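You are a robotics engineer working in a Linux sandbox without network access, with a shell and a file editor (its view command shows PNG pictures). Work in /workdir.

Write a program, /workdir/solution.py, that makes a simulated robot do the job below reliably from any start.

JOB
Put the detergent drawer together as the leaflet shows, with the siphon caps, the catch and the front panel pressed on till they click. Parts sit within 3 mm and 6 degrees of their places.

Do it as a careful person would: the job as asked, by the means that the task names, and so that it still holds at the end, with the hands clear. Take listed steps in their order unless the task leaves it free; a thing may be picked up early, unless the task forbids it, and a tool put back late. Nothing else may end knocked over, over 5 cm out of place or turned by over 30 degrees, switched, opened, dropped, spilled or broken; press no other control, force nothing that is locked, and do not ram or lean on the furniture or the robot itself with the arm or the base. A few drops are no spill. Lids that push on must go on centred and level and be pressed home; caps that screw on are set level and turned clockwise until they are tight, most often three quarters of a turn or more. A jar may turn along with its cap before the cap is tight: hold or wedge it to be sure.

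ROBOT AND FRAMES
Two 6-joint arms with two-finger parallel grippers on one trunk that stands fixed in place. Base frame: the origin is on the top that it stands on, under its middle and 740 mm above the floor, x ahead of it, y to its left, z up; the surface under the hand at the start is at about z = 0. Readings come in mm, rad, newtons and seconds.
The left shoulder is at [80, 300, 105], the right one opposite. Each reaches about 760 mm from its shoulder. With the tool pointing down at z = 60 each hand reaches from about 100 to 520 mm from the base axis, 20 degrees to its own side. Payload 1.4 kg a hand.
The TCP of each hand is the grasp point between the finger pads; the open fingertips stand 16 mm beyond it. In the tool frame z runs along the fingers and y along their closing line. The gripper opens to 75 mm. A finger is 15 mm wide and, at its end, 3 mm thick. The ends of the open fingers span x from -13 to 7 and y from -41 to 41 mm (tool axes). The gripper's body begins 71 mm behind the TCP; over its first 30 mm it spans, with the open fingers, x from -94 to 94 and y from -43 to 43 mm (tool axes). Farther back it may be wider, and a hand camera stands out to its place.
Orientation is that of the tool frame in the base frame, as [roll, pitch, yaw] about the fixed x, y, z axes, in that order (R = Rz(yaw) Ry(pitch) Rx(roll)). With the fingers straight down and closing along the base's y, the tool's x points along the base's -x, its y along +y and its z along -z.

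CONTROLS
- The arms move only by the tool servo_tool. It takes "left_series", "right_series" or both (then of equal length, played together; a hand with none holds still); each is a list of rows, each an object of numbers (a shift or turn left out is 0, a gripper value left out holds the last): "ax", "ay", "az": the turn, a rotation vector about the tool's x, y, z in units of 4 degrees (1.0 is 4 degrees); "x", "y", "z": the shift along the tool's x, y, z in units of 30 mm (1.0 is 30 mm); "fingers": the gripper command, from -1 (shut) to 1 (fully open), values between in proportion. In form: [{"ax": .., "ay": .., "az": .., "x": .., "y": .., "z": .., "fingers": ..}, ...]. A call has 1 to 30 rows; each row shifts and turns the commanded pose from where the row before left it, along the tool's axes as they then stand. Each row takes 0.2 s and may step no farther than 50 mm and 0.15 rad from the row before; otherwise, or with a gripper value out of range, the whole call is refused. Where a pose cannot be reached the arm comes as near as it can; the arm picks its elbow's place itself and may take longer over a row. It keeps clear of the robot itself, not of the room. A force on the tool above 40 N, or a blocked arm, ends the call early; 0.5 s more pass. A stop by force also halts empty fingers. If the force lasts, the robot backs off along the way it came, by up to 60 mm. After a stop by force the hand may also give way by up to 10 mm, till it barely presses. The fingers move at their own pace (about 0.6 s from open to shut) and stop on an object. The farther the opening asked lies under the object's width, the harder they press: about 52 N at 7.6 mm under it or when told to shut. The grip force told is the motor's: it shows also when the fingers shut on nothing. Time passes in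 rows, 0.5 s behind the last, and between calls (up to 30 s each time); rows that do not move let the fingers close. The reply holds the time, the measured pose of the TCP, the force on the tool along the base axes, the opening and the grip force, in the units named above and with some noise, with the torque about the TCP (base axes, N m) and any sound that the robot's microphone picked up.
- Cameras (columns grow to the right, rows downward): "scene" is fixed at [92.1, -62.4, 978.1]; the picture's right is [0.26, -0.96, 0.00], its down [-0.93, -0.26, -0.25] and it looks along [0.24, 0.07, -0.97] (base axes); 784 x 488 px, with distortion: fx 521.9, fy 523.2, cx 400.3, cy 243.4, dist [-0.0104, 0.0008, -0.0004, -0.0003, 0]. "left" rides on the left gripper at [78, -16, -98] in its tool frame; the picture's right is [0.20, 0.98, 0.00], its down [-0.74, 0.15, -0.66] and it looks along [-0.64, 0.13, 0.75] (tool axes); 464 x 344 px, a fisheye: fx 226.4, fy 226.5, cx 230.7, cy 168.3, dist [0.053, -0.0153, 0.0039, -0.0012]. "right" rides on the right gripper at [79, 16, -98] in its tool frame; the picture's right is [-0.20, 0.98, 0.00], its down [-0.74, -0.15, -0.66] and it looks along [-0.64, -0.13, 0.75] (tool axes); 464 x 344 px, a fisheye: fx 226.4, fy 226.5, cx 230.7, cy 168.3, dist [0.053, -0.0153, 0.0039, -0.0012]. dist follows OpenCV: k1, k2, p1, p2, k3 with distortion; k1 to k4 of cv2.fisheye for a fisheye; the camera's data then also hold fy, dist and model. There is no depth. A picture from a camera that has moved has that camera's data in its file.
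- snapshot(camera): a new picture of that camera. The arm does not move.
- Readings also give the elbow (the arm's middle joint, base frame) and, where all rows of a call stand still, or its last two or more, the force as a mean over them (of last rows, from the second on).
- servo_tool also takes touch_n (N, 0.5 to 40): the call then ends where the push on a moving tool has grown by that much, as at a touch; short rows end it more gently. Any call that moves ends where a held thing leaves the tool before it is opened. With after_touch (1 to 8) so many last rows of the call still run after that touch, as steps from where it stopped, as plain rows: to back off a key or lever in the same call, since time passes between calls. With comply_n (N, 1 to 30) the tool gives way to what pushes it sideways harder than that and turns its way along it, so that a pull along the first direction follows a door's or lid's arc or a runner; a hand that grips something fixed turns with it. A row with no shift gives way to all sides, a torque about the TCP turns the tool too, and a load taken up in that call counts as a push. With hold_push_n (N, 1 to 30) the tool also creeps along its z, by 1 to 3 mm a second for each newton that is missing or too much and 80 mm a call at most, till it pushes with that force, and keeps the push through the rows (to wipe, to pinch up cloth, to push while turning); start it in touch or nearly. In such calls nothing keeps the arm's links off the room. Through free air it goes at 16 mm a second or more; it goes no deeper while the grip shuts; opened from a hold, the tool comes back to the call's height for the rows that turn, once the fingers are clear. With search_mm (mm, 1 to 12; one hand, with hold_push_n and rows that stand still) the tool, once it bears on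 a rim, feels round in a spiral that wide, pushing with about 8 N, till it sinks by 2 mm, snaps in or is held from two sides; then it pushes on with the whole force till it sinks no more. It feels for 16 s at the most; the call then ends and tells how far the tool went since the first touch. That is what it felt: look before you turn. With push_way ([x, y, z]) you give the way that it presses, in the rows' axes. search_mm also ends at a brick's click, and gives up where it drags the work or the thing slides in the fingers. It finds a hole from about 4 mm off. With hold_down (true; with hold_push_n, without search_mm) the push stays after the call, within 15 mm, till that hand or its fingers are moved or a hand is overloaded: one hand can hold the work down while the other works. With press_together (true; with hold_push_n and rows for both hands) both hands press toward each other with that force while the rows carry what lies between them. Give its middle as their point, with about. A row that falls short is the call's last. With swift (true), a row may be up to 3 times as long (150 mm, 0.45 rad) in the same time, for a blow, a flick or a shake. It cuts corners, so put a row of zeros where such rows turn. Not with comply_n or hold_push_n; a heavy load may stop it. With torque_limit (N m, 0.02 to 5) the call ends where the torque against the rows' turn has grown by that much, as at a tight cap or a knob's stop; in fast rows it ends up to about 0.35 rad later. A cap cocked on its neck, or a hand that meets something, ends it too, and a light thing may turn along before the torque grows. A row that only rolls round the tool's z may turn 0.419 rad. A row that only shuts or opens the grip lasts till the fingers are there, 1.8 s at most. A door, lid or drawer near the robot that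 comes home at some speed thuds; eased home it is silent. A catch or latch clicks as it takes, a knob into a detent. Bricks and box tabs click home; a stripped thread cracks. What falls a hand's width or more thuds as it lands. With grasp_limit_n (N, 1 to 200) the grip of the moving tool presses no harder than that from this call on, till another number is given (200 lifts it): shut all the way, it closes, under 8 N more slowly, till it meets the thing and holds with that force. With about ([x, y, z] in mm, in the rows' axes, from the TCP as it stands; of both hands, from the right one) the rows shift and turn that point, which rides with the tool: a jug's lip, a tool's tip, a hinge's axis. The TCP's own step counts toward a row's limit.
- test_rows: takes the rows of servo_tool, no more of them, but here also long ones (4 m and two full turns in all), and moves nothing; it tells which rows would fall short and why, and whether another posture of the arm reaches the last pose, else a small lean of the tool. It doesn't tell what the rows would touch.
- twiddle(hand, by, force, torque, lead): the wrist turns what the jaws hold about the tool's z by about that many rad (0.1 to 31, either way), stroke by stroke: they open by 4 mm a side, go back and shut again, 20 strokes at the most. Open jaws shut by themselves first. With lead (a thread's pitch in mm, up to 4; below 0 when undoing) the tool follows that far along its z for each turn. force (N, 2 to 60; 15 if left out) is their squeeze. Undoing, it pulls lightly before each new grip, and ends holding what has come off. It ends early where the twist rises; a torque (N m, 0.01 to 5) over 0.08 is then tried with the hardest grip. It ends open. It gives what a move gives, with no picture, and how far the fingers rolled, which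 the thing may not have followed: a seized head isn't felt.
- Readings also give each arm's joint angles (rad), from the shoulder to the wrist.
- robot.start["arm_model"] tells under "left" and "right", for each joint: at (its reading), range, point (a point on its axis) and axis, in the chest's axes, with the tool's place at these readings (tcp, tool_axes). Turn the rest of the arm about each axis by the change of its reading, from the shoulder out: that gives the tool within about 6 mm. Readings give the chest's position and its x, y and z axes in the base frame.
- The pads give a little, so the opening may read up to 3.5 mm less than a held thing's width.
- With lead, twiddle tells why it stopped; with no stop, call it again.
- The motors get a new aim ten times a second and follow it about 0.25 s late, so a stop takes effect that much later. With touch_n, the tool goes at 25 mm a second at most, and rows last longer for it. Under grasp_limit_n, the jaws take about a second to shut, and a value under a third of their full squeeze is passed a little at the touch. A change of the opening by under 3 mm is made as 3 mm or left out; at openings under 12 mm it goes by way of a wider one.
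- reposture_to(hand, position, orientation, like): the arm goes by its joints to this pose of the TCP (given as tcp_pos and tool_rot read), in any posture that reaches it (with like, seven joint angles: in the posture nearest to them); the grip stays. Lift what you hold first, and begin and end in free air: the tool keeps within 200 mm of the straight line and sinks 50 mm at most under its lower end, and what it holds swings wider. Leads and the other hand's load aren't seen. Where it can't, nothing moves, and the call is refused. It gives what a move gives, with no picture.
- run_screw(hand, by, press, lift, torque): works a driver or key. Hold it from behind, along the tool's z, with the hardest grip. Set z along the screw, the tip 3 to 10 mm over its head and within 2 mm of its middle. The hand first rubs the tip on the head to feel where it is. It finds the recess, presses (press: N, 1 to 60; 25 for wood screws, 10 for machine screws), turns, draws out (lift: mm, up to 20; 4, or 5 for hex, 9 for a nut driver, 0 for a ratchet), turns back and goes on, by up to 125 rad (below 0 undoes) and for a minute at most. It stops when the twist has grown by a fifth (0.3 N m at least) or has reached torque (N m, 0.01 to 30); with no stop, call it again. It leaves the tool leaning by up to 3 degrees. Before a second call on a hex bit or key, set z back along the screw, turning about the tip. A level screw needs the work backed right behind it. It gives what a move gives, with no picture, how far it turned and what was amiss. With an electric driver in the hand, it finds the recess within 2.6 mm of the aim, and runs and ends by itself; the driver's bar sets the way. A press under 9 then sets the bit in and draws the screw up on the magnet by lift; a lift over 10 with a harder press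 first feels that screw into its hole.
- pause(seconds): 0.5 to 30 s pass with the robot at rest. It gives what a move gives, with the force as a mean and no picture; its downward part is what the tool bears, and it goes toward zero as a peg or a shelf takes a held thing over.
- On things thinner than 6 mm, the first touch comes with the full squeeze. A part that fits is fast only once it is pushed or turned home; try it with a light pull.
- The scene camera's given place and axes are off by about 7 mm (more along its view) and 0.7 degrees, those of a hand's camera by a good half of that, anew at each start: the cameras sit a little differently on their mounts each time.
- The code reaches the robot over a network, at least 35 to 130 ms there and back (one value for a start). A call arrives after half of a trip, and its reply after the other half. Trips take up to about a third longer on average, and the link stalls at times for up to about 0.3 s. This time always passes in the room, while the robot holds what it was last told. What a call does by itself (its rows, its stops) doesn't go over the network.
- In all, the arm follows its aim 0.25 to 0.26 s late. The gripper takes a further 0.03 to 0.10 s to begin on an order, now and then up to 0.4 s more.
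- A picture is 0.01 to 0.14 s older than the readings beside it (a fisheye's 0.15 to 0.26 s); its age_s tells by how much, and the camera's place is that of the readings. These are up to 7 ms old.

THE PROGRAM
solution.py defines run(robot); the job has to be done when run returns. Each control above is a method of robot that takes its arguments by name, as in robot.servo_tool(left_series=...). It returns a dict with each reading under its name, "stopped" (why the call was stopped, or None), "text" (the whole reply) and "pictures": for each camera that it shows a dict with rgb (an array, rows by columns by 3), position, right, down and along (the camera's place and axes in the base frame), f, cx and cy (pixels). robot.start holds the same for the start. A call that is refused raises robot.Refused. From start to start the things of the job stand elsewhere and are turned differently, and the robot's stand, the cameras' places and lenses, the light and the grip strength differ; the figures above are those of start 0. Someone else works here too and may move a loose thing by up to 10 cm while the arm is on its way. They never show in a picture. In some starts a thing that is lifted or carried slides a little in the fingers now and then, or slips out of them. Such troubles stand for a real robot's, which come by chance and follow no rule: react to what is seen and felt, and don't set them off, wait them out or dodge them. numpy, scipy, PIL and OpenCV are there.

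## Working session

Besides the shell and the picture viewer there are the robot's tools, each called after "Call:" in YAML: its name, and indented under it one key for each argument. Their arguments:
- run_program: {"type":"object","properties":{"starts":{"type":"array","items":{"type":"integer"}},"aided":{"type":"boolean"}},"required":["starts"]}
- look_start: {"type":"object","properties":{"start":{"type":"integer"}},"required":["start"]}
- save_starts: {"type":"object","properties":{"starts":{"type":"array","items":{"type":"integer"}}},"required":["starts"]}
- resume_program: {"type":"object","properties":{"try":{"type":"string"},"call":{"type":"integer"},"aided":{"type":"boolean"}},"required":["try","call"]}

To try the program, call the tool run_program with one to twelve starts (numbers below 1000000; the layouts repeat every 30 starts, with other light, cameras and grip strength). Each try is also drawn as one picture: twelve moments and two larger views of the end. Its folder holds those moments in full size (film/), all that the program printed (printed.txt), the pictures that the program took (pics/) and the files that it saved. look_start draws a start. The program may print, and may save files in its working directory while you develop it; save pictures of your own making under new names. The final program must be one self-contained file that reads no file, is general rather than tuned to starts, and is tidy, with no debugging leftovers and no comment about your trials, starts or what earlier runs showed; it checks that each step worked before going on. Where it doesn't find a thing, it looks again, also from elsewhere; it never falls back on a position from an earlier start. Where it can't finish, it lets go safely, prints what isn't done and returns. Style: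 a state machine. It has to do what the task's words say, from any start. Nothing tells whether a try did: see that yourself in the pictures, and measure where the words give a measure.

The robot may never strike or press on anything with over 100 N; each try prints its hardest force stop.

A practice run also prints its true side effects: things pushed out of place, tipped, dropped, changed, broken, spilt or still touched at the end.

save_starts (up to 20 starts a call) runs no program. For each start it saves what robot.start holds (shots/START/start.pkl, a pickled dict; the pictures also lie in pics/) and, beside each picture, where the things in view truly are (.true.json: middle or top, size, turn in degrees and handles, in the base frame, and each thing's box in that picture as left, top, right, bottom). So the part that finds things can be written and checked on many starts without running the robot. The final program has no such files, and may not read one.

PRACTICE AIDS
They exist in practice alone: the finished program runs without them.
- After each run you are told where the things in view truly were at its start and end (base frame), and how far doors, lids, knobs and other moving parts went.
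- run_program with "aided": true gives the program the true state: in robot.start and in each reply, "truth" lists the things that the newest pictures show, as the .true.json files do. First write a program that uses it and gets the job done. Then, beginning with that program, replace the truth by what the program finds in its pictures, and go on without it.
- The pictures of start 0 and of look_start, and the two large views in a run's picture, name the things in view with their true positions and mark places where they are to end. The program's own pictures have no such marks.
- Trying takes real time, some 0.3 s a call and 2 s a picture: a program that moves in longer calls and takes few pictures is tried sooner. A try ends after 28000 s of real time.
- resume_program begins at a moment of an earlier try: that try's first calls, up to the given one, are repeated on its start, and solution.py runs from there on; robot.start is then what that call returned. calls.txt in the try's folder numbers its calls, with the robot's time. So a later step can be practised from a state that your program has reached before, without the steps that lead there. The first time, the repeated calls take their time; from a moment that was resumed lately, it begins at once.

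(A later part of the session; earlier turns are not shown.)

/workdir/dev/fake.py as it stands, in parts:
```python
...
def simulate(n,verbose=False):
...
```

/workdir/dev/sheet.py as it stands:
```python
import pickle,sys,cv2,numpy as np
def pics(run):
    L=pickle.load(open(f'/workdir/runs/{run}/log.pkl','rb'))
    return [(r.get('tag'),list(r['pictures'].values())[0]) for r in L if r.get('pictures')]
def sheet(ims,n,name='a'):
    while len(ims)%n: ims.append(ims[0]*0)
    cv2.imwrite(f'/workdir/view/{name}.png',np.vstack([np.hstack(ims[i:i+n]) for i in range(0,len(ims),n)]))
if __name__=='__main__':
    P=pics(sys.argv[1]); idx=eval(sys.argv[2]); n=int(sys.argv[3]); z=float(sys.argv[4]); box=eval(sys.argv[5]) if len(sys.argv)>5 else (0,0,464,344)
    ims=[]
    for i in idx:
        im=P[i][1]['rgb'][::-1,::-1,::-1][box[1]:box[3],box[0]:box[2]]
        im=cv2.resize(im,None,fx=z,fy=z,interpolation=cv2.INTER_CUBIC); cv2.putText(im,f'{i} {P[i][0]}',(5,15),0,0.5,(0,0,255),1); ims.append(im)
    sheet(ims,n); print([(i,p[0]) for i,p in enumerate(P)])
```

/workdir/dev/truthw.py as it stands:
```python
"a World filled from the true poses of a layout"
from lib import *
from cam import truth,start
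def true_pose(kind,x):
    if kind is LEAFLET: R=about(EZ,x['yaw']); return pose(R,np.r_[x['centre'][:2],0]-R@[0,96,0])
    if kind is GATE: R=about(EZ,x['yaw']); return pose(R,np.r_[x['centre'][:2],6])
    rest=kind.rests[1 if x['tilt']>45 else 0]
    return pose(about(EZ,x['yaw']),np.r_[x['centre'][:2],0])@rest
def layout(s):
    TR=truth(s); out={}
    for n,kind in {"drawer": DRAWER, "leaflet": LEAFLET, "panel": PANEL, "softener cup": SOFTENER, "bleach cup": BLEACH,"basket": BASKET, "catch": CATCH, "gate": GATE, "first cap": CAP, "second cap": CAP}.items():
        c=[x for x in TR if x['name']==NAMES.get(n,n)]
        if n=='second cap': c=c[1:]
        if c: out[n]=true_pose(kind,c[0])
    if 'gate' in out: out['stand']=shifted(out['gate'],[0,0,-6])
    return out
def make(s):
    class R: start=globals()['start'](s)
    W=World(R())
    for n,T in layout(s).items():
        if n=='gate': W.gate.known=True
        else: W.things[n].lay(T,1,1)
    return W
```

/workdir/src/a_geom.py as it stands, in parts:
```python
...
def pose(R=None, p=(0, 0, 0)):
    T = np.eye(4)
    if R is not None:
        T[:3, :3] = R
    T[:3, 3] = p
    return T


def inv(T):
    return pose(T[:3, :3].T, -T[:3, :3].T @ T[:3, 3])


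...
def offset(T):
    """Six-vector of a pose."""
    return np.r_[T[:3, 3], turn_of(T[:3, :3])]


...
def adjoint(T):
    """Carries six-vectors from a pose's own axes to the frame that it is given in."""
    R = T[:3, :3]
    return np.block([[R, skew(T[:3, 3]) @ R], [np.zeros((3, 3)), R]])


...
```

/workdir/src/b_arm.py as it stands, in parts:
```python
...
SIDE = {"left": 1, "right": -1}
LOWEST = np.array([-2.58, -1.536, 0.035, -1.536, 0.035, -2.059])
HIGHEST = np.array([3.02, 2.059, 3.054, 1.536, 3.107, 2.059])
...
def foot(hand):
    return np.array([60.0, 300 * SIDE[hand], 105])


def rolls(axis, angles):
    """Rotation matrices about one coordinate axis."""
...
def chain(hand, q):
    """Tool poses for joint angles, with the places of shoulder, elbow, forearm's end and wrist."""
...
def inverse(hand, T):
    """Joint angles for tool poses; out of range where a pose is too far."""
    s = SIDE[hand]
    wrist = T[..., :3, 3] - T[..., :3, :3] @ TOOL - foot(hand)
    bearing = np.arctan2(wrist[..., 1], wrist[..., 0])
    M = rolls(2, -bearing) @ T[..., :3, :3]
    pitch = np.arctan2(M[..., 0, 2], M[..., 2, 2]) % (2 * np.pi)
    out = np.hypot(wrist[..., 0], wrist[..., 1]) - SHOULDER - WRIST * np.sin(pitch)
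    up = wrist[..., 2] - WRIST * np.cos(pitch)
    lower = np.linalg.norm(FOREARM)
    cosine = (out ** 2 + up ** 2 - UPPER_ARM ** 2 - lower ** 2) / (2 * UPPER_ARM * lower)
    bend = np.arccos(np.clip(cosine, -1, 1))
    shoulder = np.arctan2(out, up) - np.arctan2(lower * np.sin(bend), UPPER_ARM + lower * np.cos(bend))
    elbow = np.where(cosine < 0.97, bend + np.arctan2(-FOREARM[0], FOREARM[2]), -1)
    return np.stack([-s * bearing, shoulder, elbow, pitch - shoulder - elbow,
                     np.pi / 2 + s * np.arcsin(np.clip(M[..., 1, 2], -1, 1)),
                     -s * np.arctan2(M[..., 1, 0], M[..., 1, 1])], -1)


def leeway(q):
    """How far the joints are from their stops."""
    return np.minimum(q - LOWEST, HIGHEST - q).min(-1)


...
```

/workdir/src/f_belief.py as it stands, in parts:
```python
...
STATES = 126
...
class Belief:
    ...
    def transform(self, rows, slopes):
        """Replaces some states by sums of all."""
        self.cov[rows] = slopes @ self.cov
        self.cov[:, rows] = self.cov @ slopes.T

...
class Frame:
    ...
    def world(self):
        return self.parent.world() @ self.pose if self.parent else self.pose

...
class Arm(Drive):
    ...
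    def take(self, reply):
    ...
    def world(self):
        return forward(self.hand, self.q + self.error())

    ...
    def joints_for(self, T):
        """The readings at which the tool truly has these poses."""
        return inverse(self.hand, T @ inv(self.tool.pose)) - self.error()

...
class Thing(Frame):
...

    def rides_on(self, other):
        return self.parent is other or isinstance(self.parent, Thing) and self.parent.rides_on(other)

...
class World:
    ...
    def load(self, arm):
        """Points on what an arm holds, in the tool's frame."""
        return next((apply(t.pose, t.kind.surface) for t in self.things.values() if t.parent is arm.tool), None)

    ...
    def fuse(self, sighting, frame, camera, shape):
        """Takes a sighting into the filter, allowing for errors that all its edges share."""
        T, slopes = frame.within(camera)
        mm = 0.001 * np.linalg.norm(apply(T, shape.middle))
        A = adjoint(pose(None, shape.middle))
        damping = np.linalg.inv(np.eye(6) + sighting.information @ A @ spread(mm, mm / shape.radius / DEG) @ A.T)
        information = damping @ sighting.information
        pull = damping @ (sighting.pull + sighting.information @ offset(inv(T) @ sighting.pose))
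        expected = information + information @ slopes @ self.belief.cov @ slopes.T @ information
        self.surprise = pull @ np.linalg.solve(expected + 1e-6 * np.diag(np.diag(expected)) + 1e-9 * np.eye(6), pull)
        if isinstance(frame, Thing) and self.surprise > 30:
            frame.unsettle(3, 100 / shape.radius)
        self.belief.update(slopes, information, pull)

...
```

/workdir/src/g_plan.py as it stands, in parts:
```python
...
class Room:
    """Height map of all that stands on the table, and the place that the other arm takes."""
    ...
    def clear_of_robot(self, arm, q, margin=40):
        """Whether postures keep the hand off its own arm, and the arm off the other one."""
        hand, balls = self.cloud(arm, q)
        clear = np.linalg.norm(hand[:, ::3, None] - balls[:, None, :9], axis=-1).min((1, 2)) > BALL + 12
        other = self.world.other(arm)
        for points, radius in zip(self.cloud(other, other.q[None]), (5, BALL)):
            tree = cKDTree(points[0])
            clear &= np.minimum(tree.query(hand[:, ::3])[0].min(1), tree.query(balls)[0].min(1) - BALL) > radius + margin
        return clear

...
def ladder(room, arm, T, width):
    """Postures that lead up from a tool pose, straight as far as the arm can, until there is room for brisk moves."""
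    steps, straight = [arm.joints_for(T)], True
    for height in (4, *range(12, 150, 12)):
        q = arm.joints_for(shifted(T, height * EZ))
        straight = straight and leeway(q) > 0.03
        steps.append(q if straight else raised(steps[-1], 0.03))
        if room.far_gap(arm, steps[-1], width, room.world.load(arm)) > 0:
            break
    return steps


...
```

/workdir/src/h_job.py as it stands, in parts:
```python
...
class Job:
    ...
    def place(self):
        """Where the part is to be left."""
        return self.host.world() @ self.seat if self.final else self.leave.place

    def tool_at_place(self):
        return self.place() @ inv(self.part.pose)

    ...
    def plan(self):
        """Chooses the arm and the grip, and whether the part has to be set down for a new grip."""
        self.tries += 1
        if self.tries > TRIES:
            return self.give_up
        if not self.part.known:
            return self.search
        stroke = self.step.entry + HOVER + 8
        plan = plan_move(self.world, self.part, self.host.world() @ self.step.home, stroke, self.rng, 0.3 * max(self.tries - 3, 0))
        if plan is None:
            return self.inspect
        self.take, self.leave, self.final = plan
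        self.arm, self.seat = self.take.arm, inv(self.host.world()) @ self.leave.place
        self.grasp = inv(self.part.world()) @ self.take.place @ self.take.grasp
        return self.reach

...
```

```bash
cd /workdir && cat src/d_vision.py; cat dev/lib.py; ls runs shots start0/pics
```

```text
# ---------------------------------------------------------------- pictures

DARK = "dark"
BLOOM = 0.26  # pixels by which a lit face seems to overhang its edge


def blur(image, sigma):
    return cv2.GaussianBlur(image, (0, 0), sigma)


def sample(image, uv, how=cv2.INTER_LINEAR):
    """Values of an image at pixel places; zero outside."""
    flat = uv.astype(np.float32).reshape(uv.shape[0], -1, 2)
    if flat.size == 0:
        return np.zeros(uv.shape[:-1] + image.shape[2:])
    return cv2.remap(image, flat, None, how).reshape(uv.shape[:-1] + image.shape[2:])


class View:
    """A picture with its lens, split into brightness and colour."""

    def __init__(self, picture):
        self.rgb = picture["rgb"]
        self.focal = np.array([picture["f"], picture["fy"]])
        self.centre = np.array([picture["cx"], picture["cy"]])
        self.dist = picture["dist"]
        self.fisheye = picture["model"] == "fisheye"
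        left, _, right = np.linalg.svd(np.array([picture["right"], picture["down"], picture["along"]]).T)
        self.told = pose(left @ right, picture["position"])
        image = blur(self.rgb.astype(np.float32), 0.6)
        self.light = image.mean(-1)
        shares = image / np.maximum(self.light, 1)[..., None]
        plain = (self.light > 60) & (self.light < 220) & (np.ptp(shares, axis=-1) < 0.4)
        self.level = np.median(self.light[plain])
        red, green, blue = (image / np.median(shares[plain], axis=0)).transpose(2, 0, 1)
        self.chroma = blur(np.dstack([red - (green + blue) / 2, (green - blue) * 0.866]), 0.5)
        self.strength = np.linalg.norm(self.chroma, axis=-1) / (self.light + 12)
        self.hue = np.arctan2(self.chroma[..., 1], self.chroma[..., 0]) / DEG
        self.usable = np.zeros(self.light.shape, np.uint8)
        self.usable[3:-3, 3:-3] = 1
        if self.fisheye:
            rows, columns = np.indices(self.light.shape)
            self.usable[np.hypot(columns - self.centre[0], rows - self.centre[1]) > 261] = 0
        self.slopes = {}

    def lens(self, slant):
        """Distance from the picture's middle, in focal lengths, of rays at these angles."""
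        d = self.dist
        if self.fisheye:
            t = np.minimum(slant * slant, 2.2)
            return slant * (1 + t * (d[0] + t * (d[1] + t * (d[2] + t * d[3]))))
        radius = np.tan(np.minimum(slant, 1.2))
        t = np.minimum(radius * radius, 2)
        return radius * (1 + t * (d[0] + t * d[1]))

    def project(self, points):
        across = np.hypot(points[..., 0], points[..., 1]) + 1e-9
        scale = self.lens(np.arctan2(across, points[..., 2])) / across
        return points[..., :2] * scale[..., None] * self.focal + self.centre

    def rays(self, uv):
        flat = (uv - self.centre) / self.focal
        radius = np.linalg.norm(flat, axis=-1, keepdims=True) + 1e-9
        slants = np.linspace(0, 1.2, 400)
        slant = np.interp(radius, self.lens(slants), slants)
        return np.concatenate([flat / radius * np.sin(slant), np.cos(slant)], axis=-1)

    def shows(self, uv):
        return sample(self.usable, uv[:, None], cv2.INTER_NEAREST)[:, 0] > 0

    def share(self, colour):
        """For each pixel, from 0 to 1, how surely it has this colour."""
        if colour is None:
            cream = blur((self.chroma.sum(-1) * 0.7 / (self.light + 12)).astype(np.float32), 1) / 0.08
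            white = cream + np.log((self.light + 10) / self.level)
            plain = cv2.erode((self.strength < 0.24).astype(np.uint8), np.ones((3, 3), np.uint8))
            white -= np.percentile(white[self.usable > 0], 35)
            return (np.clip(white * 4 - 0.6, 0, 1) * plain).astype(np.float32)
        hue, strength = colour
        off = np.abs((self.hue - hue + 180) % 360 - 180)
        width = 11 if 15 < hue < 60 else 24
        return (np.clip(self.strength / strength * 3.5 - 1.2, 0, 1) * np.clip((width - off) / 4, 0, 1)).astype(np.float32)

    def signals(self, colour):
        """Two images to find edges in: brightness, and what sets this colour off from the rest."""
        if colour in (None, DARK):
            return np.dstack([self.light, -self.light])
        way = np.array([np.cos(colour[0] * DEG), np.sin(colour[0] * DEG)], np.float32)
        return np.dstack([self.light, self.chroma @ way / colour[1] * 0.6]).astype(np.float32)

    def slope(self, colour, sigma):
        """Gradients of both signals after blurring, against the brightness around."""
        if (colour, sigma) not in self.slopes:
            image = blur(self.signals(colour), sigma)
            gradient = np.stack([cv2.Sobel(image, -1, 1, 0), cv2.Sobel(image, -1, 0, 1)], -1) * sigma / 8
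            self.slopes[colour, sigma] = (gradient / (image[..., :1, None] + 20)).reshape(*self.light.shape, 4)
        return self.slopes[colour, sigma]


class Outline:
    """The edges of a shape that a camera sees, each with the side that should be the brighter one."""

    def __init__(self, view, shape, colour, T, up, screens=()):
        self.view, self.colour = view, colour
        eye = inv(T)[:3, 3]
        ray = unit(eye - shape.point)
        facing_first, facing_second = (shape.first * ray).sum(1) > 0, (shape.second * ray).sum(1) > 0
        crease = facing_first & facing_second
        i = np.flatnonzero((facing_first != facing_second) | (crease & shape.sharp))
        i = i[~shape.hides(eye, shape.point[i] + 0.3 * unit(shape.first[i] + shape.second[i]) + 0.3 * ray[i])]
        self.whole = len(i)
        i = i[view.shows(view.project(apply(T, shape.point[i])))]
        for screen, place, margin in screens:
            local = inv(place)
            i = i[~screen.hides(local[:3, 3], apply(local @ T, shape.point[i]), margin)]
        point, first, second, crease = shape.point[i], shape.first[i], shape.second[i], crease[i]
        uv = view.project(apply(T, point))
        along = view.project(apply(T, point + shape.along[i])) - uv
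        lit_first = np.where(crease, first @ up > second @ up, facing_first[i])[:, None]
        lit, other = np.where(lit_first, first, second), np.where(lit_first, second, first)
        inward = unit(lit * (lit * other).sum(1)[:, None] - other)
        normal = unit(along)[:, ::-1] * [-1, 1]
        normal *= np.sign(((view.project(apply(T, point + 0.5 * inward)) - uv) * normal).sum(1))[:, None]
        beside = apply(inv(T), view.rays(uv - 1.5 * normal) * 3000)
        rim = ~crease & ~shape.hides(eye, beside)
        top = (lit @ up > 0.7) & ~(crease & (other @ up > 0.7))
        length = np.linalg.norm(along, axis=1)
        keep = length > 0.25 * np.linalg.norm(shape.along[i], axis=1) * view.focal[0] / np.linalg.norm(eye - point, axis=1)
        keep &= rim | (colour != DARK)
        self.channel = (rim & (colour is not None)).astype(int)[keep]
        self.signed = (top | (rim & (colour is not None)))[keep]
        self.point, self.uv, self.normal, self.rim = point[keep], uv[keep], normal[keep], rim[keep]
        self.weight = np.minimum(length[keep] / 3, 1) * np.where(self.signed, 1, 0.4)
        self.length = length[keep][self.signed].sum()

    def steps(self, reach):
        """Places and clearness of the steps in the picture across each edge."""
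        across = np.arange(-reach - 1, reach + 1.01, 0.5)
        along = self.normal[:, ::-1] * [-1, 1]
        places = (self.uv[:, None, None] + across[:, None, None] * self.normal[:, None, None]
                  + np.array([-1.2, 0, 1.2])[:, None] * along[:, None, None])
        profile = sample(self.view.signals(self.colour), places).mean(2)
        profile = profile[np.arange(len(profile)), :, self.channel] * 120 / self.view.level
        rise = profile[:, 2:] - profile[:, :-2]
        rise = np.where(self.signed[:, None], rise, np.abs(rise))
        before, here, after = rise[:, :-2], rise[:, 1:-1], rise[:, 2:]
        peak = (here >= before) & (here > after) & (here > 2)
        place = across[2:-2] + 0.25 * (before - after) / np.minimum(before - 2 * here + after, -1e-6)
        return np.where(peak, place, 99) + BLOOM * (self.signed & (self.channel == 0))[:, None], np.minimum(here / 10, 1) * peak

    def slopes(self, T):
        """Pixel places of the edges, and how they move across themselves as the shape is nudged."""
        points = apply(T, self.point)
        uv = self.view.project(points)
        shift = np.stack([((self.view.project(points + 0.1 * T[:3, k]) - uv) * self.normal).sum(1) * 10
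                          for k in range(3)], 1)
        return uv, np.c_[shift, np.cross(self.point, shift)]


def search(outline, T, cov, pixels):
    """Random search for the pose whose edges lie best on the picture's, within the covariance."""
    rng = np.random.default_rng(0)
    i = np.flatnonzero(outline.signed)
    i = i[::max(1, len(i) // 150)]
    point = outline.point[i]
    way = np.zeros((len(i), 2, 2))
    way[np.arange(len(i)), outline.channel[i]] = outline.normal[i]
    root = np.linalg.cholesky(cov + 1e-12 * np.eye(6))
    tries = rng.normal(size=(int(np.clip(pixels ** 2 * 12, 200, 3000)), 6)) * 1.2
    tries[0], scale = 0, 1.0
    while True:
        sigma = 3.0 if scale * pixels > 6 else 2.0 if scale * pixels > 2.5 else 1.2
        moves = tries @ root.T
        moved = point @ Rotation.from_rotvec(moves[:, 3:]).as_matrix().transpose(0, 2, 1) + moves[:, None, :3]
        slope = sample(outline.view.slope(outline.colour, sigma), outline.view.project(apply(T, moved)))
        score = np.tanh((slope * way.reshape(-1, 4)).sum(-1) / 0.06).mean(1) - 0.002 * (tries ** 2).sum(1)
        best = tries[np.argsort(-score)[:24]]
        scale *= 0.6
        if scale * pixels < 0.6:
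            return T @ nudge(root @ best[0])
        jolts = rng.normal(size=(240, 6)) * scale * rng.uniform(0.2, 1, (240, 1))
        tries = np.vstack([best, best[rng.integers(len(best), size=240)] + jolts])


class Sighting:
    """A shape's pose in a camera's frame, fitted to the picture from a guess with a covariance."""

    def __init__(self, view, shape, colour, guess, cov, up, screens=()):
        self.pose, self.score, self.length, self.seen = guess, 0.0, 0.0, 0.0
        outline = Outline(view, shape, colour, guess, up, screens)
        if outline.length < 15:
            return
        slopes = outline.slopes(guess)[1]
        pixels = np.sqrt(((slopes @ cov) * slopes).sum(1).mean())
        T = search(outline, guess, cov, pixels) if pixels > 1.2 else guess
        prior = np.linalg.inv(cov + spread(0.01, 0.01))
        for reach in (3.5, 2.5, 2.0):
            outline = Outline(view, shape, colour, T, up, screens)
            if outline.length < 15:
                return
            places, clear = outline.steps(reach)
            rows = np.arange(len(places))
            for sigma in reach * np.array([0.6, 0.4, 0.3, 0.3]):
                uv, slopes = outline.slopes(T)
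                gaps = places - ((uv - outline.uv) * outline.normal).sum(1)[:, None]
                likeness = clear * np.exp(-0.5 * (gaps / sigma) ** 2)
                pick = likeness.argmax(1)
                gap, match = gaps[rows, pick], likeness[rows, pick]
                weighted = slopes.T * match * outline.weight / sigma ** 2
                self.information = weighted @ slopes
                move = np.linalg.solve(self.information + prior, weighted @ gap - prior @ offset(inv(guess) @ T))
                self.pull = weighted @ gap - self.information @ move
                T = T @ nudge(move)
        self.pose, self.outline, self.gap, self.match, self.slopes = T, outline, gap, match, slopes
        self.length, self.seen = outline.length, len(outline.point) / outline.whole
        self.score = np.average(match[outline.signed], weights=outline.weight[outline.signed])


def silhouette(view, kind, T):
    """The pixels that a thing covers, as a mask and the place of the mask's corner."""
    outlines = [view.project(apply(T, points)) for points in kind.lumps]
    corner = np.floor(np.vstack(outlines).min(0)).astype(int) - 8
    size = np.ceil(np.vstack(outlines).max(0)).astype(int) + 8 - corner
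    mask = np.zeros(size[::-1], np.uint8)
    for outline in outlines:
        cv2.fillConvexPoly(mask, cv2.convexHull(((outline - corner) * 16).astype(np.int32)), 1, shift=4)
    return mask, corner


def window(image, corner, shape):
    """Part of an image; zero outside."""
    shift = np.float32([[1, 0, -corner[0]], [0, 1, -corner[1]]])
    return cv2.warpAffine(image, shift, (int(shape[1]), int(shape[0])), flags=cv2.INTER_NEAREST)


def contrast(view, kind, T, share, free, reach):
    """How much better a thing's silhouette has its colour than the ring round it, at the best shift in pixels."""
    mask, corner = silhouette(view, kind, T)
    ring = cv2.dilate(mask, np.ones((9, 9), np.uint8)) - cv2.dilate(mask, np.ones((3, 3), np.uint8))
    shape = np.add(mask.shape, 2 * reach)
    share, free = window(share, corner - reach, shape), window(free, corner - reach, shape)
    means = []
    for part in (mask.astype(np.float32), ring.astype(np.float32)):
        count = cv2.matchTemplate(free, part, cv2.TM_CCORR)
        means.append((cv2.matchTemplate(share * free, part, cv2.TM_CCORR) / (count + 5), count / (part.sum() + 1)))
    (inside, shown), (outside, _) = means
    score = (inside - outside) * np.minimum(shown / kind.enough, 1)
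    best = np.unravel_index(score.argmax(), score.shape)
    return score[best], np.array(best[::-1]) - reach


import pickle,time,sys,json,glob,os
for f in sorted(glob.glob('/workdir/src/*.py')): exec(compile(open(f).read(),f,'exec'))
np.set_printoptions(linewidth=200,suppress=True,precision=2)
from sheet import sheet
def overlay(W,z=2):
    v=W.view; im=cv2.resize(v.rgb[:,:,::-1],None,fx=z,fy=z,interpolation=cv2.INTER_CUBIC)
    for t in W.known():
        T=t.within(W.camera)[0]
        try: o=Outline(v,t.kind.shape,t.kind.colour,T,t.world()[2,:3],[(a,inv(W.camera.world())@b,c) for a,b,c in W.screens(t,t.world())])
        except Exception as e: continue
        for u in o.uv: cv2.circle(im,tuple(int(a) for a in((u+.5)*z-.5)*16),10,(0,255,0) if W.seen(t) else (0,0,255),-1,cv2.LINE_AA,4)
    return im[::-1,::-1].copy() if v.fisheye else im
NAMES={'drawer':'detergent drawer','leaflet':'detergent drawer leaflet','panel':'drawer front panel','basket':'tablet basket','catch':'release catch','gate':'liquid gate','first cap':'siphon cap','second cap':'siphon cap'}
def versus(W,truth):
    out=[]
    for n,t in W.things.items():
        c=[x for x in truth if x['name']==NAMES.get(n,n)]
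        if not t.known: out.append(n+':?'); continue
        if not c: continue
        m=t.middle(); x=min(c,key=lambda x:np.linalg.norm(m-x['centre'])); tilt=np.degrees(np.arccos(np.clip(t.world()[2,2],-1,1)))
        out.append(f"{n}:{np.linalg.norm((m-x['centre'])[:2]):.0f}"+('' if abs(tilt-x['tilt'])<10 else ' TILT')+f"({t.score:.2f}{'*' if W.seen(t) else ''})")
    return ' '.join(out)
runs:
002_start1
004_start17
005_start17
006_start25
007_start27
008_start1
009_start30
009_start37
009_start38
009_start43
010_start30
010_start60
011_start30
011_start60

shots:
0
1
10
11
12
13
14
15
16
17
18
19
2
20
21
22
23
24
25
26
27
28
29
3
4
5
6
7
8
9

start0/pics:
000_left.json
000_left.png
000_right.json
000_right.png
000_scene.json
000_scene.png
```

View /workdir/start0/pics/000_scene.png

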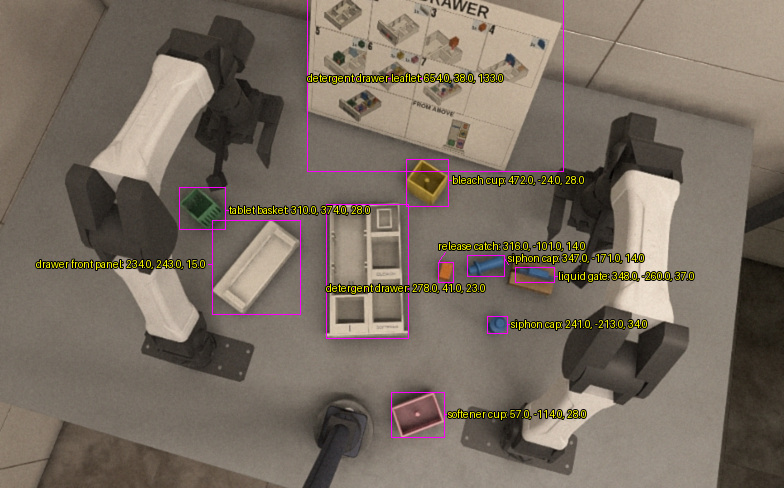

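```bash
cd /workdir && cat dev/sheet.py dev/cam.py; cat shots/0/pics/*scene.true.json | head -c 5000; ls view | head -50
```

```text
import pickle,sys,cv2,numpy as np
def pics(run):
    L=pickle.load(open(f'/workdir/runs/{run}/log.pkl','rb'))
    return [(r.get('tag'),list(r['pictures'].values())[0]) for r in L if r.get('pictures')]
def sheet(ims,n,name='a'):
    while len(ims)%n: ims.append(ims[0]*0)
    cv2.imwrite(f'/workdir/view/{name}.png',np.vstack([np.hstack(ims[i:i+n]) for i in range(0,len(ims),n)]))
if __name__=='__main__':
    P=pics(sys.argv[1]); idx=eval(sys.argv[2]); n=int(sys.argv[3]); z=float(sys.argv[4]); box=eval(sys.argv[5]) if len(sys.argv)>5 else (0,0,464,344)
    ims=[]
    for i in idx:
        im=P[i][1]['rgb'][::-1,::-1,::-1][box[1]:box[3],box[0]:box[2]]
        im=cv2.resize(im,None,fx=z,fy=z,interpolation=cv2.INTER_CUBIC); cv2.putText(im,f'{i} {P[i][0]}',(5,15),0,0.5,(0,0,255),1); ims.append(im)
    sheet(ims,n); print([(i,p[0]) for i,p in enumerate(P)])
import numpy as np, cv2, pickle, json
from scipy.spatial.transform import Rotation as Rot
def project(c,P):
    P=np.asarray(P,float); R=np.array([c['right'],c['down'],c['along']]); X=(P-np.array(c['position']))@R.T
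    d=c['dist']
    if c['model']=='fisheye':
        r=np.hypot(X[...,0],X[...,1])+1e-9; t=np.arctan2(r,X[...,2]); td=t*(1+d[0]*t**2+d[1]*t**4+d[2]*t**6+d[3]*t**8)
        x,y=X[...,0]/r*td,X[...,1]/r*td
    else:
        a,b=X[...,0]/X[...,2],X[...,1]/X[...,2]; r2=a*a+b*b; k=1+d[0]*r2+d[1]*r2*r2+d[4]*r2**3
        x=a*k+2*d[2]*a*b+d[3]*(r2+2*a*a); y=b*k+d[2]*(r2+2*b*b)+2*d[3]*a*b
    return np.stack([c['f']*x+c['cx'],c['fy']*y+c['cy']],-1)
def warp(c,O,U,V,w,h,res):
    u,v=np.meshgrid(np.arange(0,w,res),np.arange(0,h,res))
    P=np.array(O)+u[...,None]*np.array(U)+v[...,None]*np.array(V)
    m=project(c,P).astype(np.float32)
    return cv2.remap(c['rgb'],m[...,0],m[...,1],cv2.INTER_CUBIC)
def start(s): return pickle.load(open(f'/workdir/shots/{s}/start.pkl','rb'))
def truth(s):
    T={}
    for c in('scene','left','right'):
        for i,t in enumerate(json.load(open(f'/workdir/shots/{s}/pics/000_{c}.true.json'))['things']):
            T[(t['name'],tuple(t['centre']))]=t
    return list(T.values())
{"time_s": 0.0, "things": [{"name": "detergent drawer", "centre": [278.0, 41.0, 23.0], "size": [144.0, 240.0, 46.0], "yaw": -73.0, "tilt": 0, "foot_top_z": [0.0, 46.0], "box": [326, 204, 408, 338]}, {"name": "softener cup", "centre": [57.0, -114.0, 28.0], "size": [50.0, 76.0, 56.0], "yaw": -145.0, "tilt": 0, "foot_top_z": [0.0, 56.0], "box": [391, 392, 444, 437]}, {"name": "bleach cup", "centre": [472.0, -24.0, 28.0], "size": [50.0, 60.0, 56.0], "yaw": -19.0, "tilt": 0, "foot_top_z": [0.0, 56.0], "box": [406, 159, 448, 206]}, {"name": "tablet basket", "centre": [310.0, 374.0, 28.0], "size": [50.0, 46.0, 56.0], "yaw": 64.0, "tilt": 0, "foot_top_z": [0.0, 56.0], "box": [179, 187, 225, 229]}, {"name": "liquid gate", "centre": [348.0, -260.0, 37.0], "size": [64.0, 12.0, 62.0],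 "yaw": -90.0, "tilt": 3, "foot_top_z": [6.0, 68.0], "box": [515, 267, 554, 282]}, {"name": "siphon cap", "centre": [241.0, -213.0, 34.0], "size": [30.0, 30.0, 67.0], "yaw": -108.0, "tilt": 0, "foot_top_z": [0.0, 67.0], "box": [487, 316, 507, 333]}, {"name": "siphon cap", "centre": [347.0, -171.0, 14.0], "size": [30.0, 30.0, 67.0], "yaw": -56.0, "tilt": 86, "foot_top_z": [-3.0, 31.0], "box": [467, 255, 504, 276]}, {"name": "release catch", "centre": [316.0, -101.0, 14.0], "size": [20.0, 30.0, 28.0], "yaw": -91.0, "tilt": 0, "foot_top_z": [0.0, 28.0], "box": [438, 262, 453, 282]}, {"name": "drawer front panel", "centre": [234.0, 243.0, 15.0], "size": [170.0, 29.0, 72.0], "yaw": 159.0, "tilt": 90, "foot_top_z": [0.0, 29.0], "box": [212, 220, 300, 314]}, {"name": "detergent drawer leaflet", "centre": [654.0, 38.0, 133.0], "size": [420.0, 193.0, 265.0], "yaw": -93.0, "tilt": 0, "foot_top_z": [0.0, 265.0], "box": [307, -9, 563, 171]}]}a.png
b.png
c.png
m0.png
m1.png
m2.png
m3.png
m4.png
```

```bash
cd /workdir && python3 - <<'E'
import re
p='src/f_belief.py'; s=open(p).read()
s=s.replace('''    def rides_on(self, other):''','''    def turn_over(self, S):
        """Describes it anew after a turn that leaves it the same."""
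        slopes = np.zeros((6, STATES))
        slopes[:, self.rows] = adjoint(inv(S))
        self.pose = self.pose @ S
        self.belief.transform(self.rows, slopes)

    def rides_on(self, other):''')
s=s.replace('''        pull = damping @ (sighting.pull + sighting.information @ offset(inv(T) @ sighting.pose))
''','''        pull = damping @ (sighting.pull + sighting.information @ offset(inv(T) @ sighting.pose))
        if shape is CAP.shape:
            information[5] = information[:, 5] = pull[5] = 0
''')
open(p,'w').write(s)
p='src/h_job.py'; s=open(p).read()
s=s.replace('''        self.grasp = inv(self.part.world()) @ self.take.place @ self.take.grasp
''','''        self.grasp = self.take.grasp
        self.part.turn_over(inv(self.part.world()) @ self.take.place)
''')
open(p,'w').write(s)
E
cd dev && (timeout 550 python3 fake.py 'range(0,30,2)' > /tmp/f0.txt 2>&1 & timeout 550 python3 fake.py 'range(1,30,2)' > /tmp/f1.txt 2>&1; wait); cat /tmp/f0.txt /tmp/f1.txt
```

```text
0 rows 1546 calls 149 pics 92 sim 399 cpu 7 nohelper:softener cup
Traceback (most recent call last):
  File "/workdir/dev/fake.py", line 44, in <module>
    for n in eval(sys.argv[1]): simulate(n,len(sys.argv)>2)
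                                ~~~~~~~~^^^^^^^^^^^^^^^^^^^
  File "/workdir/dev/fake.py", line 39, in simulate
    try: state=state()
               ~~~~~^^
  File "/workdir/src/h_job.py", line 237, in carry
    self.go(arm, ladder(Room(world), arm, self.tool_at_place(), round(arm.width))[-1])
    ~~~~~~~^^^^^^^^^^^^^^^^^^^^^^^^^^^^^^^^^^^^^^^^^^^^^^^^^^^^^^^^^^^^^^^^^^^^^^^^^^^
  File "/workdir/src/h_job.py", line 56, in go
    arm.follow(path, width)
    ~~~~~~~~~~^^^^^^^^^^^^^
  File "/workdir/src/e_motion.py", line 79, in follow
    self.play(aims, width)
    ~~~~~~~~~^^^^^^^^^^^^^
  File "/workdir/src/e_motion.py", line 58, in play
    self.send(rows + [{}])
    ~~~~~~~~~^^^^^^^^^^^^^
  File "/workdir/src/e_motion.py", line 36, in send
    self.take(self.robot.servo_tool(**{self.hand + "_series": rows[i:i + 30]}, **options))
              ~~~~~~~~~~~~~~~~~~~~~^^^^^^^^^^^^^^^^^^^^^^^^^^^^^^^^^^^^^^^^^^^^^^^^^^^^^^
  File "/workdir/dev/fake.py", line 16, in servo_tool
    s.T[h]=s.T[h]@nudge(v); s.rows+=1; a=inverse(h,s.T[h]); assert leeway(a)>-.01,a
                                                                   ^^^^^^^^^^^^^^
AssertionError: [ 2.21 -0.6   1.7   3.02  1.56 -1.96]
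1 rows 1761 calls 186 pics 115 sim 464 cpu 10
3 rows 1620 calls 172 pics 106 sim 427 cpu 7 nohelper:softener cup
5 rows 1567 calls 162 pics 101 sim 411 cpu 6
Traceback (most recent call last):
  File "/workdir/dev/fake.py", line 44, in <module>
    for n in eval(sys.argv[1]): simulate(n,len(sys.argv)>2)
                                ~~~~~~~~^^^^^^^^^^^^^^^^^^^
  File "/workdir/dev/fake.py", line 39, in simulate
    try: state=state()
               ~~~~~^^
  File "/workdir/src/h_job.py", line 237, in carry
    self.go(arm, ladder(Room(world), arm, self.tool_at_place(), round(arm.width))[-1])
    ~~~~~~~^^^^^^^^^^^^^^^^^^^^^^^^^^^^^^^^^^^^^^^^^^^^^^^^^^^^^^^^^^^^^^^^^^^^^^^^^^^
  File "/workdir/src/h_job.py", line 56, in go
    arm.follow(path, width)
    ~~~~~~~~~~^^^^^^^^^^^^^
  File "/workdir/src/e_motion.py", line 79, in follow
    self.play(aims, width)
    ~~~~~~~~~^^^^^^^^^^^^^
  File "/workdir/src/e_motion.py", line 58, in play
    self.send(rows + [{}])
    ~~~~~~~~~^^^^^^^^^^^^^
  File "/workdir/src/e_motion.py", line 36, in send
    self.take(self.robot.servo_tool(**{self.hand + "_series": rows[i:i + 30]}, **options))
              ~~~~~~~~~~~~~~~~~~~~~^^^^^^^^^^^^^^^^^^^^^^^^^^^^^^^^^^^^^^^^^^^^^^^^^^^^^^
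  File "/workdir/dev/fake.py", line 16, in servo_tool
    s.T[h]=s.T[h]@nudge(v); s.rows+=1; a=inverse(h,s.T[h]); assert leeway(a)>-.01,a
                                                                   ^^^^^^^^^^^^^^
AssertionError: [ 0.86  0.88 -1.    2.68  1.44 -0.23]
```

```bash
cd /workdir/dev && cat > q3.py <<'E'
from fake import *
n=int(sys.argv[1])
old=Job.carry
def carry(J):
    a=J.arm; print('carry',J.part.name,a.hand,J.final,'q at place',a.joints_for(J.tool_at_place()),'planned',a.joints_for(J.leave.place@J.leave.grasp), 'inhand',offset(J.part.pose@J.grasp))
    print(np.array(ladder(Room(J.world),a,J.tool_at_place(),round(a.width))))
    return old(J)
carry.__name__='carry'; Job.carry=carry
simulate(n,True)
E
timeout 100 python3 q3.py 2 2>&1 | tail -42 | head -30; timeout 100 python3 q3.py 7 2>&1 | tail -50 | head -32
```

```text
reach panel 104
grip panel 125
carry panel 158
carry panel left False q at place [-0.93 -0.49  2.53  1.1   1.57  1.43] planned [-0.93 -0.49  2.54  1.09  1.57  1.43] inhand [-0.   0.   0.5  0.   0.   0. ]
[[-0.93 -0.49  2.53  1.1   1.57  1.43]
 [-0.93 -0.49  2.52  1.11  1.57  1.43]
 [-0.93 -0.5   2.49  1.15  1.57  1.43]
 [-0.93 -0.51  2.45  1.2   1.57  1.43]
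 [-0.93 -0.51  2.4   1.25  1.57  1.43]
 [-0.93 -0.52  2.36  1.3   1.57  1.43]
 [-0.93 -0.52  2.31  1.35  1.57  1.43]
 [-0.93 -0.52  2.26  1.4   1.57  1.43]
 [-0.93 -0.51  2.21  1.44  1.57  1.43]
 [-0.93 -0.5   2.16  1.49  1.57  1.43]]
Traceback (most recent call last):
  File "/workdir/dev/q3.py", line 9, in <module>
    simulate(n,True)
    ~~~~~~~~^^^^^^^^
  File "/workdir/dev/fake.py", line 39, in simulate
    try: state=state()
               ~~~~~^^
  File "/workdir/dev/q3.py", line 7, in carry
    return old(J)
  File "/workdir/src/h_job.py", line 237, in carry
    self.go(arm, ladder(Room(world), arm, self.tool_at_place(), round(arm.width))[-1])
    ~~~~~~~^^^^^^^^^^^^^^^^^^^^^^^^^^^^^^^^^^^^^^^^^^^^^^^^^^^^^^^^^^^^^^^^^^^^^^^^^^^
  File "/workdir/src/h_job.py", line 56, in go
    arm.follow(path, width)
    ~~~~~~~~~~^^^^^^^^^^^^^
  File "/workdir/src/e_motion.py", line 79, in follow
 [0.42 0.59 1.16 1.39 1.31 1.55]
align catch 849
insert catch 887
press catch 901
release catch 909
check catch 920
next_step catch 920
plan gate 920
reach gate 920
grip gate 968
carry gate 1012
carry gate right True q at place [ 0.85  0.82  0.94  0.87  1.43 -0.24] planned [ 0.86  0.82  0.94  0.87  1.43 -0.24] inhand [ 0.89 -0.    1.34  0.    0.   -0.  ]
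[[ 0.85  0.82  0.94  0.87  1.43 -0.24]
 [ 0.85  0.82  0.93  0.89  1.43 -0.24]
 [ 0.85  0.82  0.89  0.92  1.43 -0.24]
 [ 0.85  0.83  0.82  0.98  1.43 -0.24]
 [ 0.85  0.85  0.74  1.04  1.43 -0.24]
 [ 0.85  0.87  0.65  1.11  1.43 -0.24]
 [ 0.85  0.92  0.51  1.2   1.43 -0.24]
 [ 0.85  0.89  0.51  1.2   1.43 -0.24]
 [ 0.85  0.86  0.51  1.2   1.43 -0.24]]
Traceback (most recent call last):
  File "/workdir/dev/q3.py", line 9, in <module>
    simulate(n,True)
    ~~~~~~~~^^^^^^^^
  File "/workdir/dev/fake.py", line 39, in simulate
    try: state=state()
               ~~~~~^^
  File "/workdir/dev/q3.py", line 7, in carry
    return old(J)
  File "/workdir/src/h_job.py", line 237, in carry
```

```bash
cd /workdir && python3 - <<'E'
p='src/b_arm.py'; s=open(p).read()
s=s.replace("LOWEST = np.array([-2.58, -1.536, 0.035,","LOWEST = np.array([-2.58, -1.536, 0.42,")
s=s.replace("cosine < 0.97","cosine < 1")
open(p,'w').write(s)
p='src/g_plan.py'; s=open(p).read()
s=s.replace('''        other = self.world.other(arm)
        for points''','''        clear &= ((chain(arm.hand, q)[1][3] - foot(arm.hand)) * rolls(2, -SIDE[arm.hand] * q[:, 0])[..., 0]).sum(1) > 50
        other = self.world.other(arm)
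        for points''')
s=s.replace("straight = straight and leeway(q) > 0.03","straight = straight and leeway(q) > 0.04")
open(p,'w').write(s)
E
cd dev && (timeout 550 python3 fake.py 'range(0,30,2)' > /tmp/f0.txt 2>&1 & timeout 550 python3 fake.py 'range(1,30,2)' > /tmp/f1.txt 2>&1; wait); cat /tmp/f0.txt /tmp/f1.txt
```

```text
0 rows 1549 calls 149 pics 92 sim 399 cpu 8 nohelper:softener cup
2 rows 1671 calls 171 pics 106 sim 437 cpu 7 nohelper:panel
4 rows 1516 calls 154 pics 98 sim 396 cpu 11 nohelper:panel inspect:catch inspect:catch inspect:catch inspect:catch inspect:catch inspect:catch inspect:catch inspect:catch inspect:catch give_up:catch
6 rows 1466 calls 148 pics 94 sim 382 cpu 6
8 rows 1563 calls 149 pics 92 sim 402 cpu 5 nohelper:second cap
10 rows 1702 calls 164 pics 99 sim 439 cpu 6 nohelper:gate
12 rows 1783 calls 174 pics 108 sim 461 cpu 7
14 rows 1466 calls 147 pics 92 sim 381 cpu 5 nohelper:panel
16 rows 1639 calls 169 pics 107 sim 429 cpu 12 inspect:catch inspect:catch inspect:catch inspect:catch inspect:catch inspect:catch inspect:catch inspect:catch inspect:catch give_up:catch
18 rows 1580 calls 163 pics 101 sim 414 cpu 6
20 rows 1588 calls 161 pics 101 sim 414 cpu 6
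22 rows 1384 calls 145 pics 90 sim 364 cpu 5 nohelper:gate nohelper:basket
24 rows 1488 calls 151 pics 92 sim 388 cpu 5 nohelper:panel
26 rows 1796 calls 186 pics 113 sim 471 cpu 9 nohelper:gate
28 rows 104 calls 6 pics 6 sim 24 cpu 1 HALT reach panel no way for the left arm
1 rows 1761 calls 186 pics 115 sim 464 cpu 11
3 rows 1715 calls 175 pics 104 sim 448 cpu 8 nohelper:bleach cup nohelper:softener cup
5 rows 1526 calls 159 pics 97 sim 401 cpu 5 nohelper:gate nohelper:bleach cup
7 rows 1882 calls 190 pics 115 sim 490 cpu 8
9 rows 1388 calls 147 pics 92 sim 366 cpu 5 nohelper:gate
11 rows 1575 calls 162 pics 101 sim 412 cpu 5
13 rows 1572 calls 186 pics 110 sim 426 cpu 9 give_up:panel HALT reach basket no way for the right arm
15 rows 1688 calls 162 pics 99 sim 435 cpu 6 nohelper:softener cup
17 rows 1257 calls 131 pics 81 sim 330 cpu 4 nohelper:bleach cup nohelper:softener cup nohelper:second cap
19 rows 1357 calls 144 pics 88 sim 358 cpu 6 nohelper:panel nohelper:gate nohelper:basket
21 rows 1582 calls 160 pics 99 sim 412 cpu 7 nohelper:panel
23 rows 1301 calls 136 pics 87 sim 342 cpu 5
25 rows 1515 calls 149 pics 94 sim 392 cpu 5
27 rows 1697 calls 173 pics 106 sim 443 cpu 7 nohelper:panel
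29 rows 975 calls 99 pics 63 sim 254 cpu 4 HALT reach softener cup no way for the right arm
```

```bash
cd /workdir && python3 - <<'E'
import pickle,glob
for r in sorted(glob.glob('runs/*/log.pkl')):
    L=pickle.load(open(r,'rb'))
    x=[a for a in L if isinstance(a,dict) and 'truth' in a]
    print(r,len(L),len(x))
    if x: last=x
print([k for k in last[-1]]); print(str(last[-1]['truth'])[:900]); 
print([a['text'] for a in last if 'left_tcp_pos' in a][-1])
E
ls runs/011_start30 runs/011_start30/* | head -60; cat runs/011_start30/printed.txt | tail -30
```

```text
runs/004_start17/log.pkl 24 24
runs/005_start17/log.pkl 88 88
runs/006_start25/log.pkl 48 48
runs/007_start27/log.pkl 123 123
runs/009_start30/log.pkl 6 0
runs/009_start37/log.pkl 6 0
runs/009_start38/log.pkl 6 0
runs/009_start43/log.pkl 6 0
runs/011_start30/log.pkl 34 0
runs/011_start60/log.pkl 45 0
['stopped', 'text', 'taken', 'truth', 'pictures', 'tag', 'state']
[{'name': 'detergent drawer', 'centre': [360.0, 0.0, 23.0], 'size': [144.0, 240.0, 46.0], 'yaw': -90.0, 'tilt': 0, 'foot_top_z': [0.0, 46.0]}, {'name': 'softener cup', 'centre': [182.0, -138.0, 28.0], 'size': [50.0, 76.0, 56.0], 'yaw': -100.0, 'tilt': 0, 'foot_top_z': [0.0, 56.0]}, {'name': 'bleach cup', 'centre': [463.0, 207.0, 28.0], 'size': [50.0, 60.0, 56.0], 'yaw': 106.0, 'tilt': 0, 'foot_top_z': [0.0, 56.0]}, {'name': 'tablet basket', 'centre': [564.0, 325.0, 28.0], 'size': [50.0, 46.0, 56.0], 'yaw': -90.0, 'tilt': 0, 'foot_top_z': [0.0, 56.0]}, {'name': 'liquid gate', 'centre': [398.0, -310.0, 37.0], 'size': [64.0, 12.0, 62.0], 'yaw': -90.0, 'tilt': 3, 'foot_top_z': [6.0, 68.0]}, {'name': 'siphon cap', 'centre': [276.0, -193.0, 34.0], 'size': [30.0, 30.0, 67.0], 'yaw': -100.0, 'tilt': 0, 'foot_top_z': [0.0, 67.0]}, {'name': 'siphon cap', 'centre':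 [360.0, -235.0, 14.0], 'size': [3
time_s: 104.4
left_tcp_pos: [328.7, 59.6, 107.9]
left_tool_rot: [-3.136, 0.0, 2.339]
left_contact_force: [-3.0, 2.4, -1.8]
left_moment: [-0.02, -0.06, -0.02]
left_gripper_width: 75.0
left_finger_force: 0.1
left_joint angles: [0.735, 0.527, 0.0, 1.223, 1.391, 1.566, -0.066]
left_elbow: [173.0, 196.9, 333.0]
right_tcp_pos: [366.8, -300.9, 329.5]
right_tool_rot: [-3.128, 0.814, -3.128]
right_contact_force: [1.2, 0.0, -0.7]
right_moment: [-0.06, 0.09, -0.01]
right_gripper_width: 75.0
right_finger_force: 0.2
right_joint angles: [0.002, -0.194, 0.0, 1.304, 1.216, 1.576, -0.009]
right_elbow: [29.0, -299.9, 364.0]
left joints allow a turn about the tool's z of: [2.094, -2.094]
chest position: [-0.0, 0.1, 105.0]
chest axes: [[1.0, 0.0, 0.0], [0.0, 1.0, 0.0], [0.0, 0.0, 1.0]]
runs/011_start30/calls.txt
runs/011_start30/film.png
runs/011_start30/log.pkl
runs/011_start30/printed.txt
runs/011_start30/solution.py

runs/011_start30:
calls.txt
film
film.png
log.pkl
pics
printed.txt
solution.py

runs/011_start30/film:
00_0s.png
01_7s.png
02_13s.png
03_19s.png
04_25s.png
05_31s.png
06_36s.png
07_43s.png
08_48s.png
09_53s.png
10_59s.png
11_63s.png

runs/011_start30/pics:
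000_left.json
000_left.png
000_right.json
000_right.png
000_scene.json
000_scene.png
right_moment: [0.05, 0.1, 0.05]
right_gripper_width: 74.9
right_finger_force: 0.0
right_joint angles: [-0.003, -0.363, 0.0, 1.211, 1.265, 1.574, 0.0]
right_elbow: [-14.1, -300.1, 352.0]
left joints allow a turn about the tool's z of: [2.443, -1.745]
chest position: [0.1, -0.0, 105.0]
chest axes: [[1.0, 0.0, 0.0003], [0.0, 1.0, 0.0005], [-0.0003, -0.0005, 1.0]]
time_s: 63.0
left_tcp_pos: [327.9, 518.3, 15.4]
left_tool_rot: [2.566, -0.012, -2.426]
left_contact_force: [7.6, -4.1, 27.9]
left_mean force: [7.59, -4.23, 27.77]
left_moment: [-0.23, 0.01, 0.21]
left_gripper_width: 0.0
left_finger_force: 35.7
left_joint angles: [-0.461, 0.653, 0.0, 1.513, 1.148, 2.124, 0.298]
left_elbow: [221.0, 380.1, 314.9]
right_tcp_pos: [313.9, -301.7, 396.9]
right_tool_rot: [-3.138, 1.028, 3.136]
right_contact_force: [-0.7, -0.4, -0.8]
right_mean force: [-0.5, 0.06, -1.25]
right_moment: [0.06, 0.09, 0.03]
right_gripper_width: 74.9
right_finger_force: 0.0
right_joint angles: [-0.003, -0.363, 0.0, 1.211, 1.264, 1.574, 0.0]
right_elbow: [-14.1, -300.1, 352.0]
left joints allow a turn about the tool's z of: [2.443, -1.745]
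chest position: [0.1, -0.0, 105.0]
chest axes: [[1.0, 0.0, 0.0003], [0.0, 1.0, 0.0005], [-0.0003, -0.0005, 1.0]]
```

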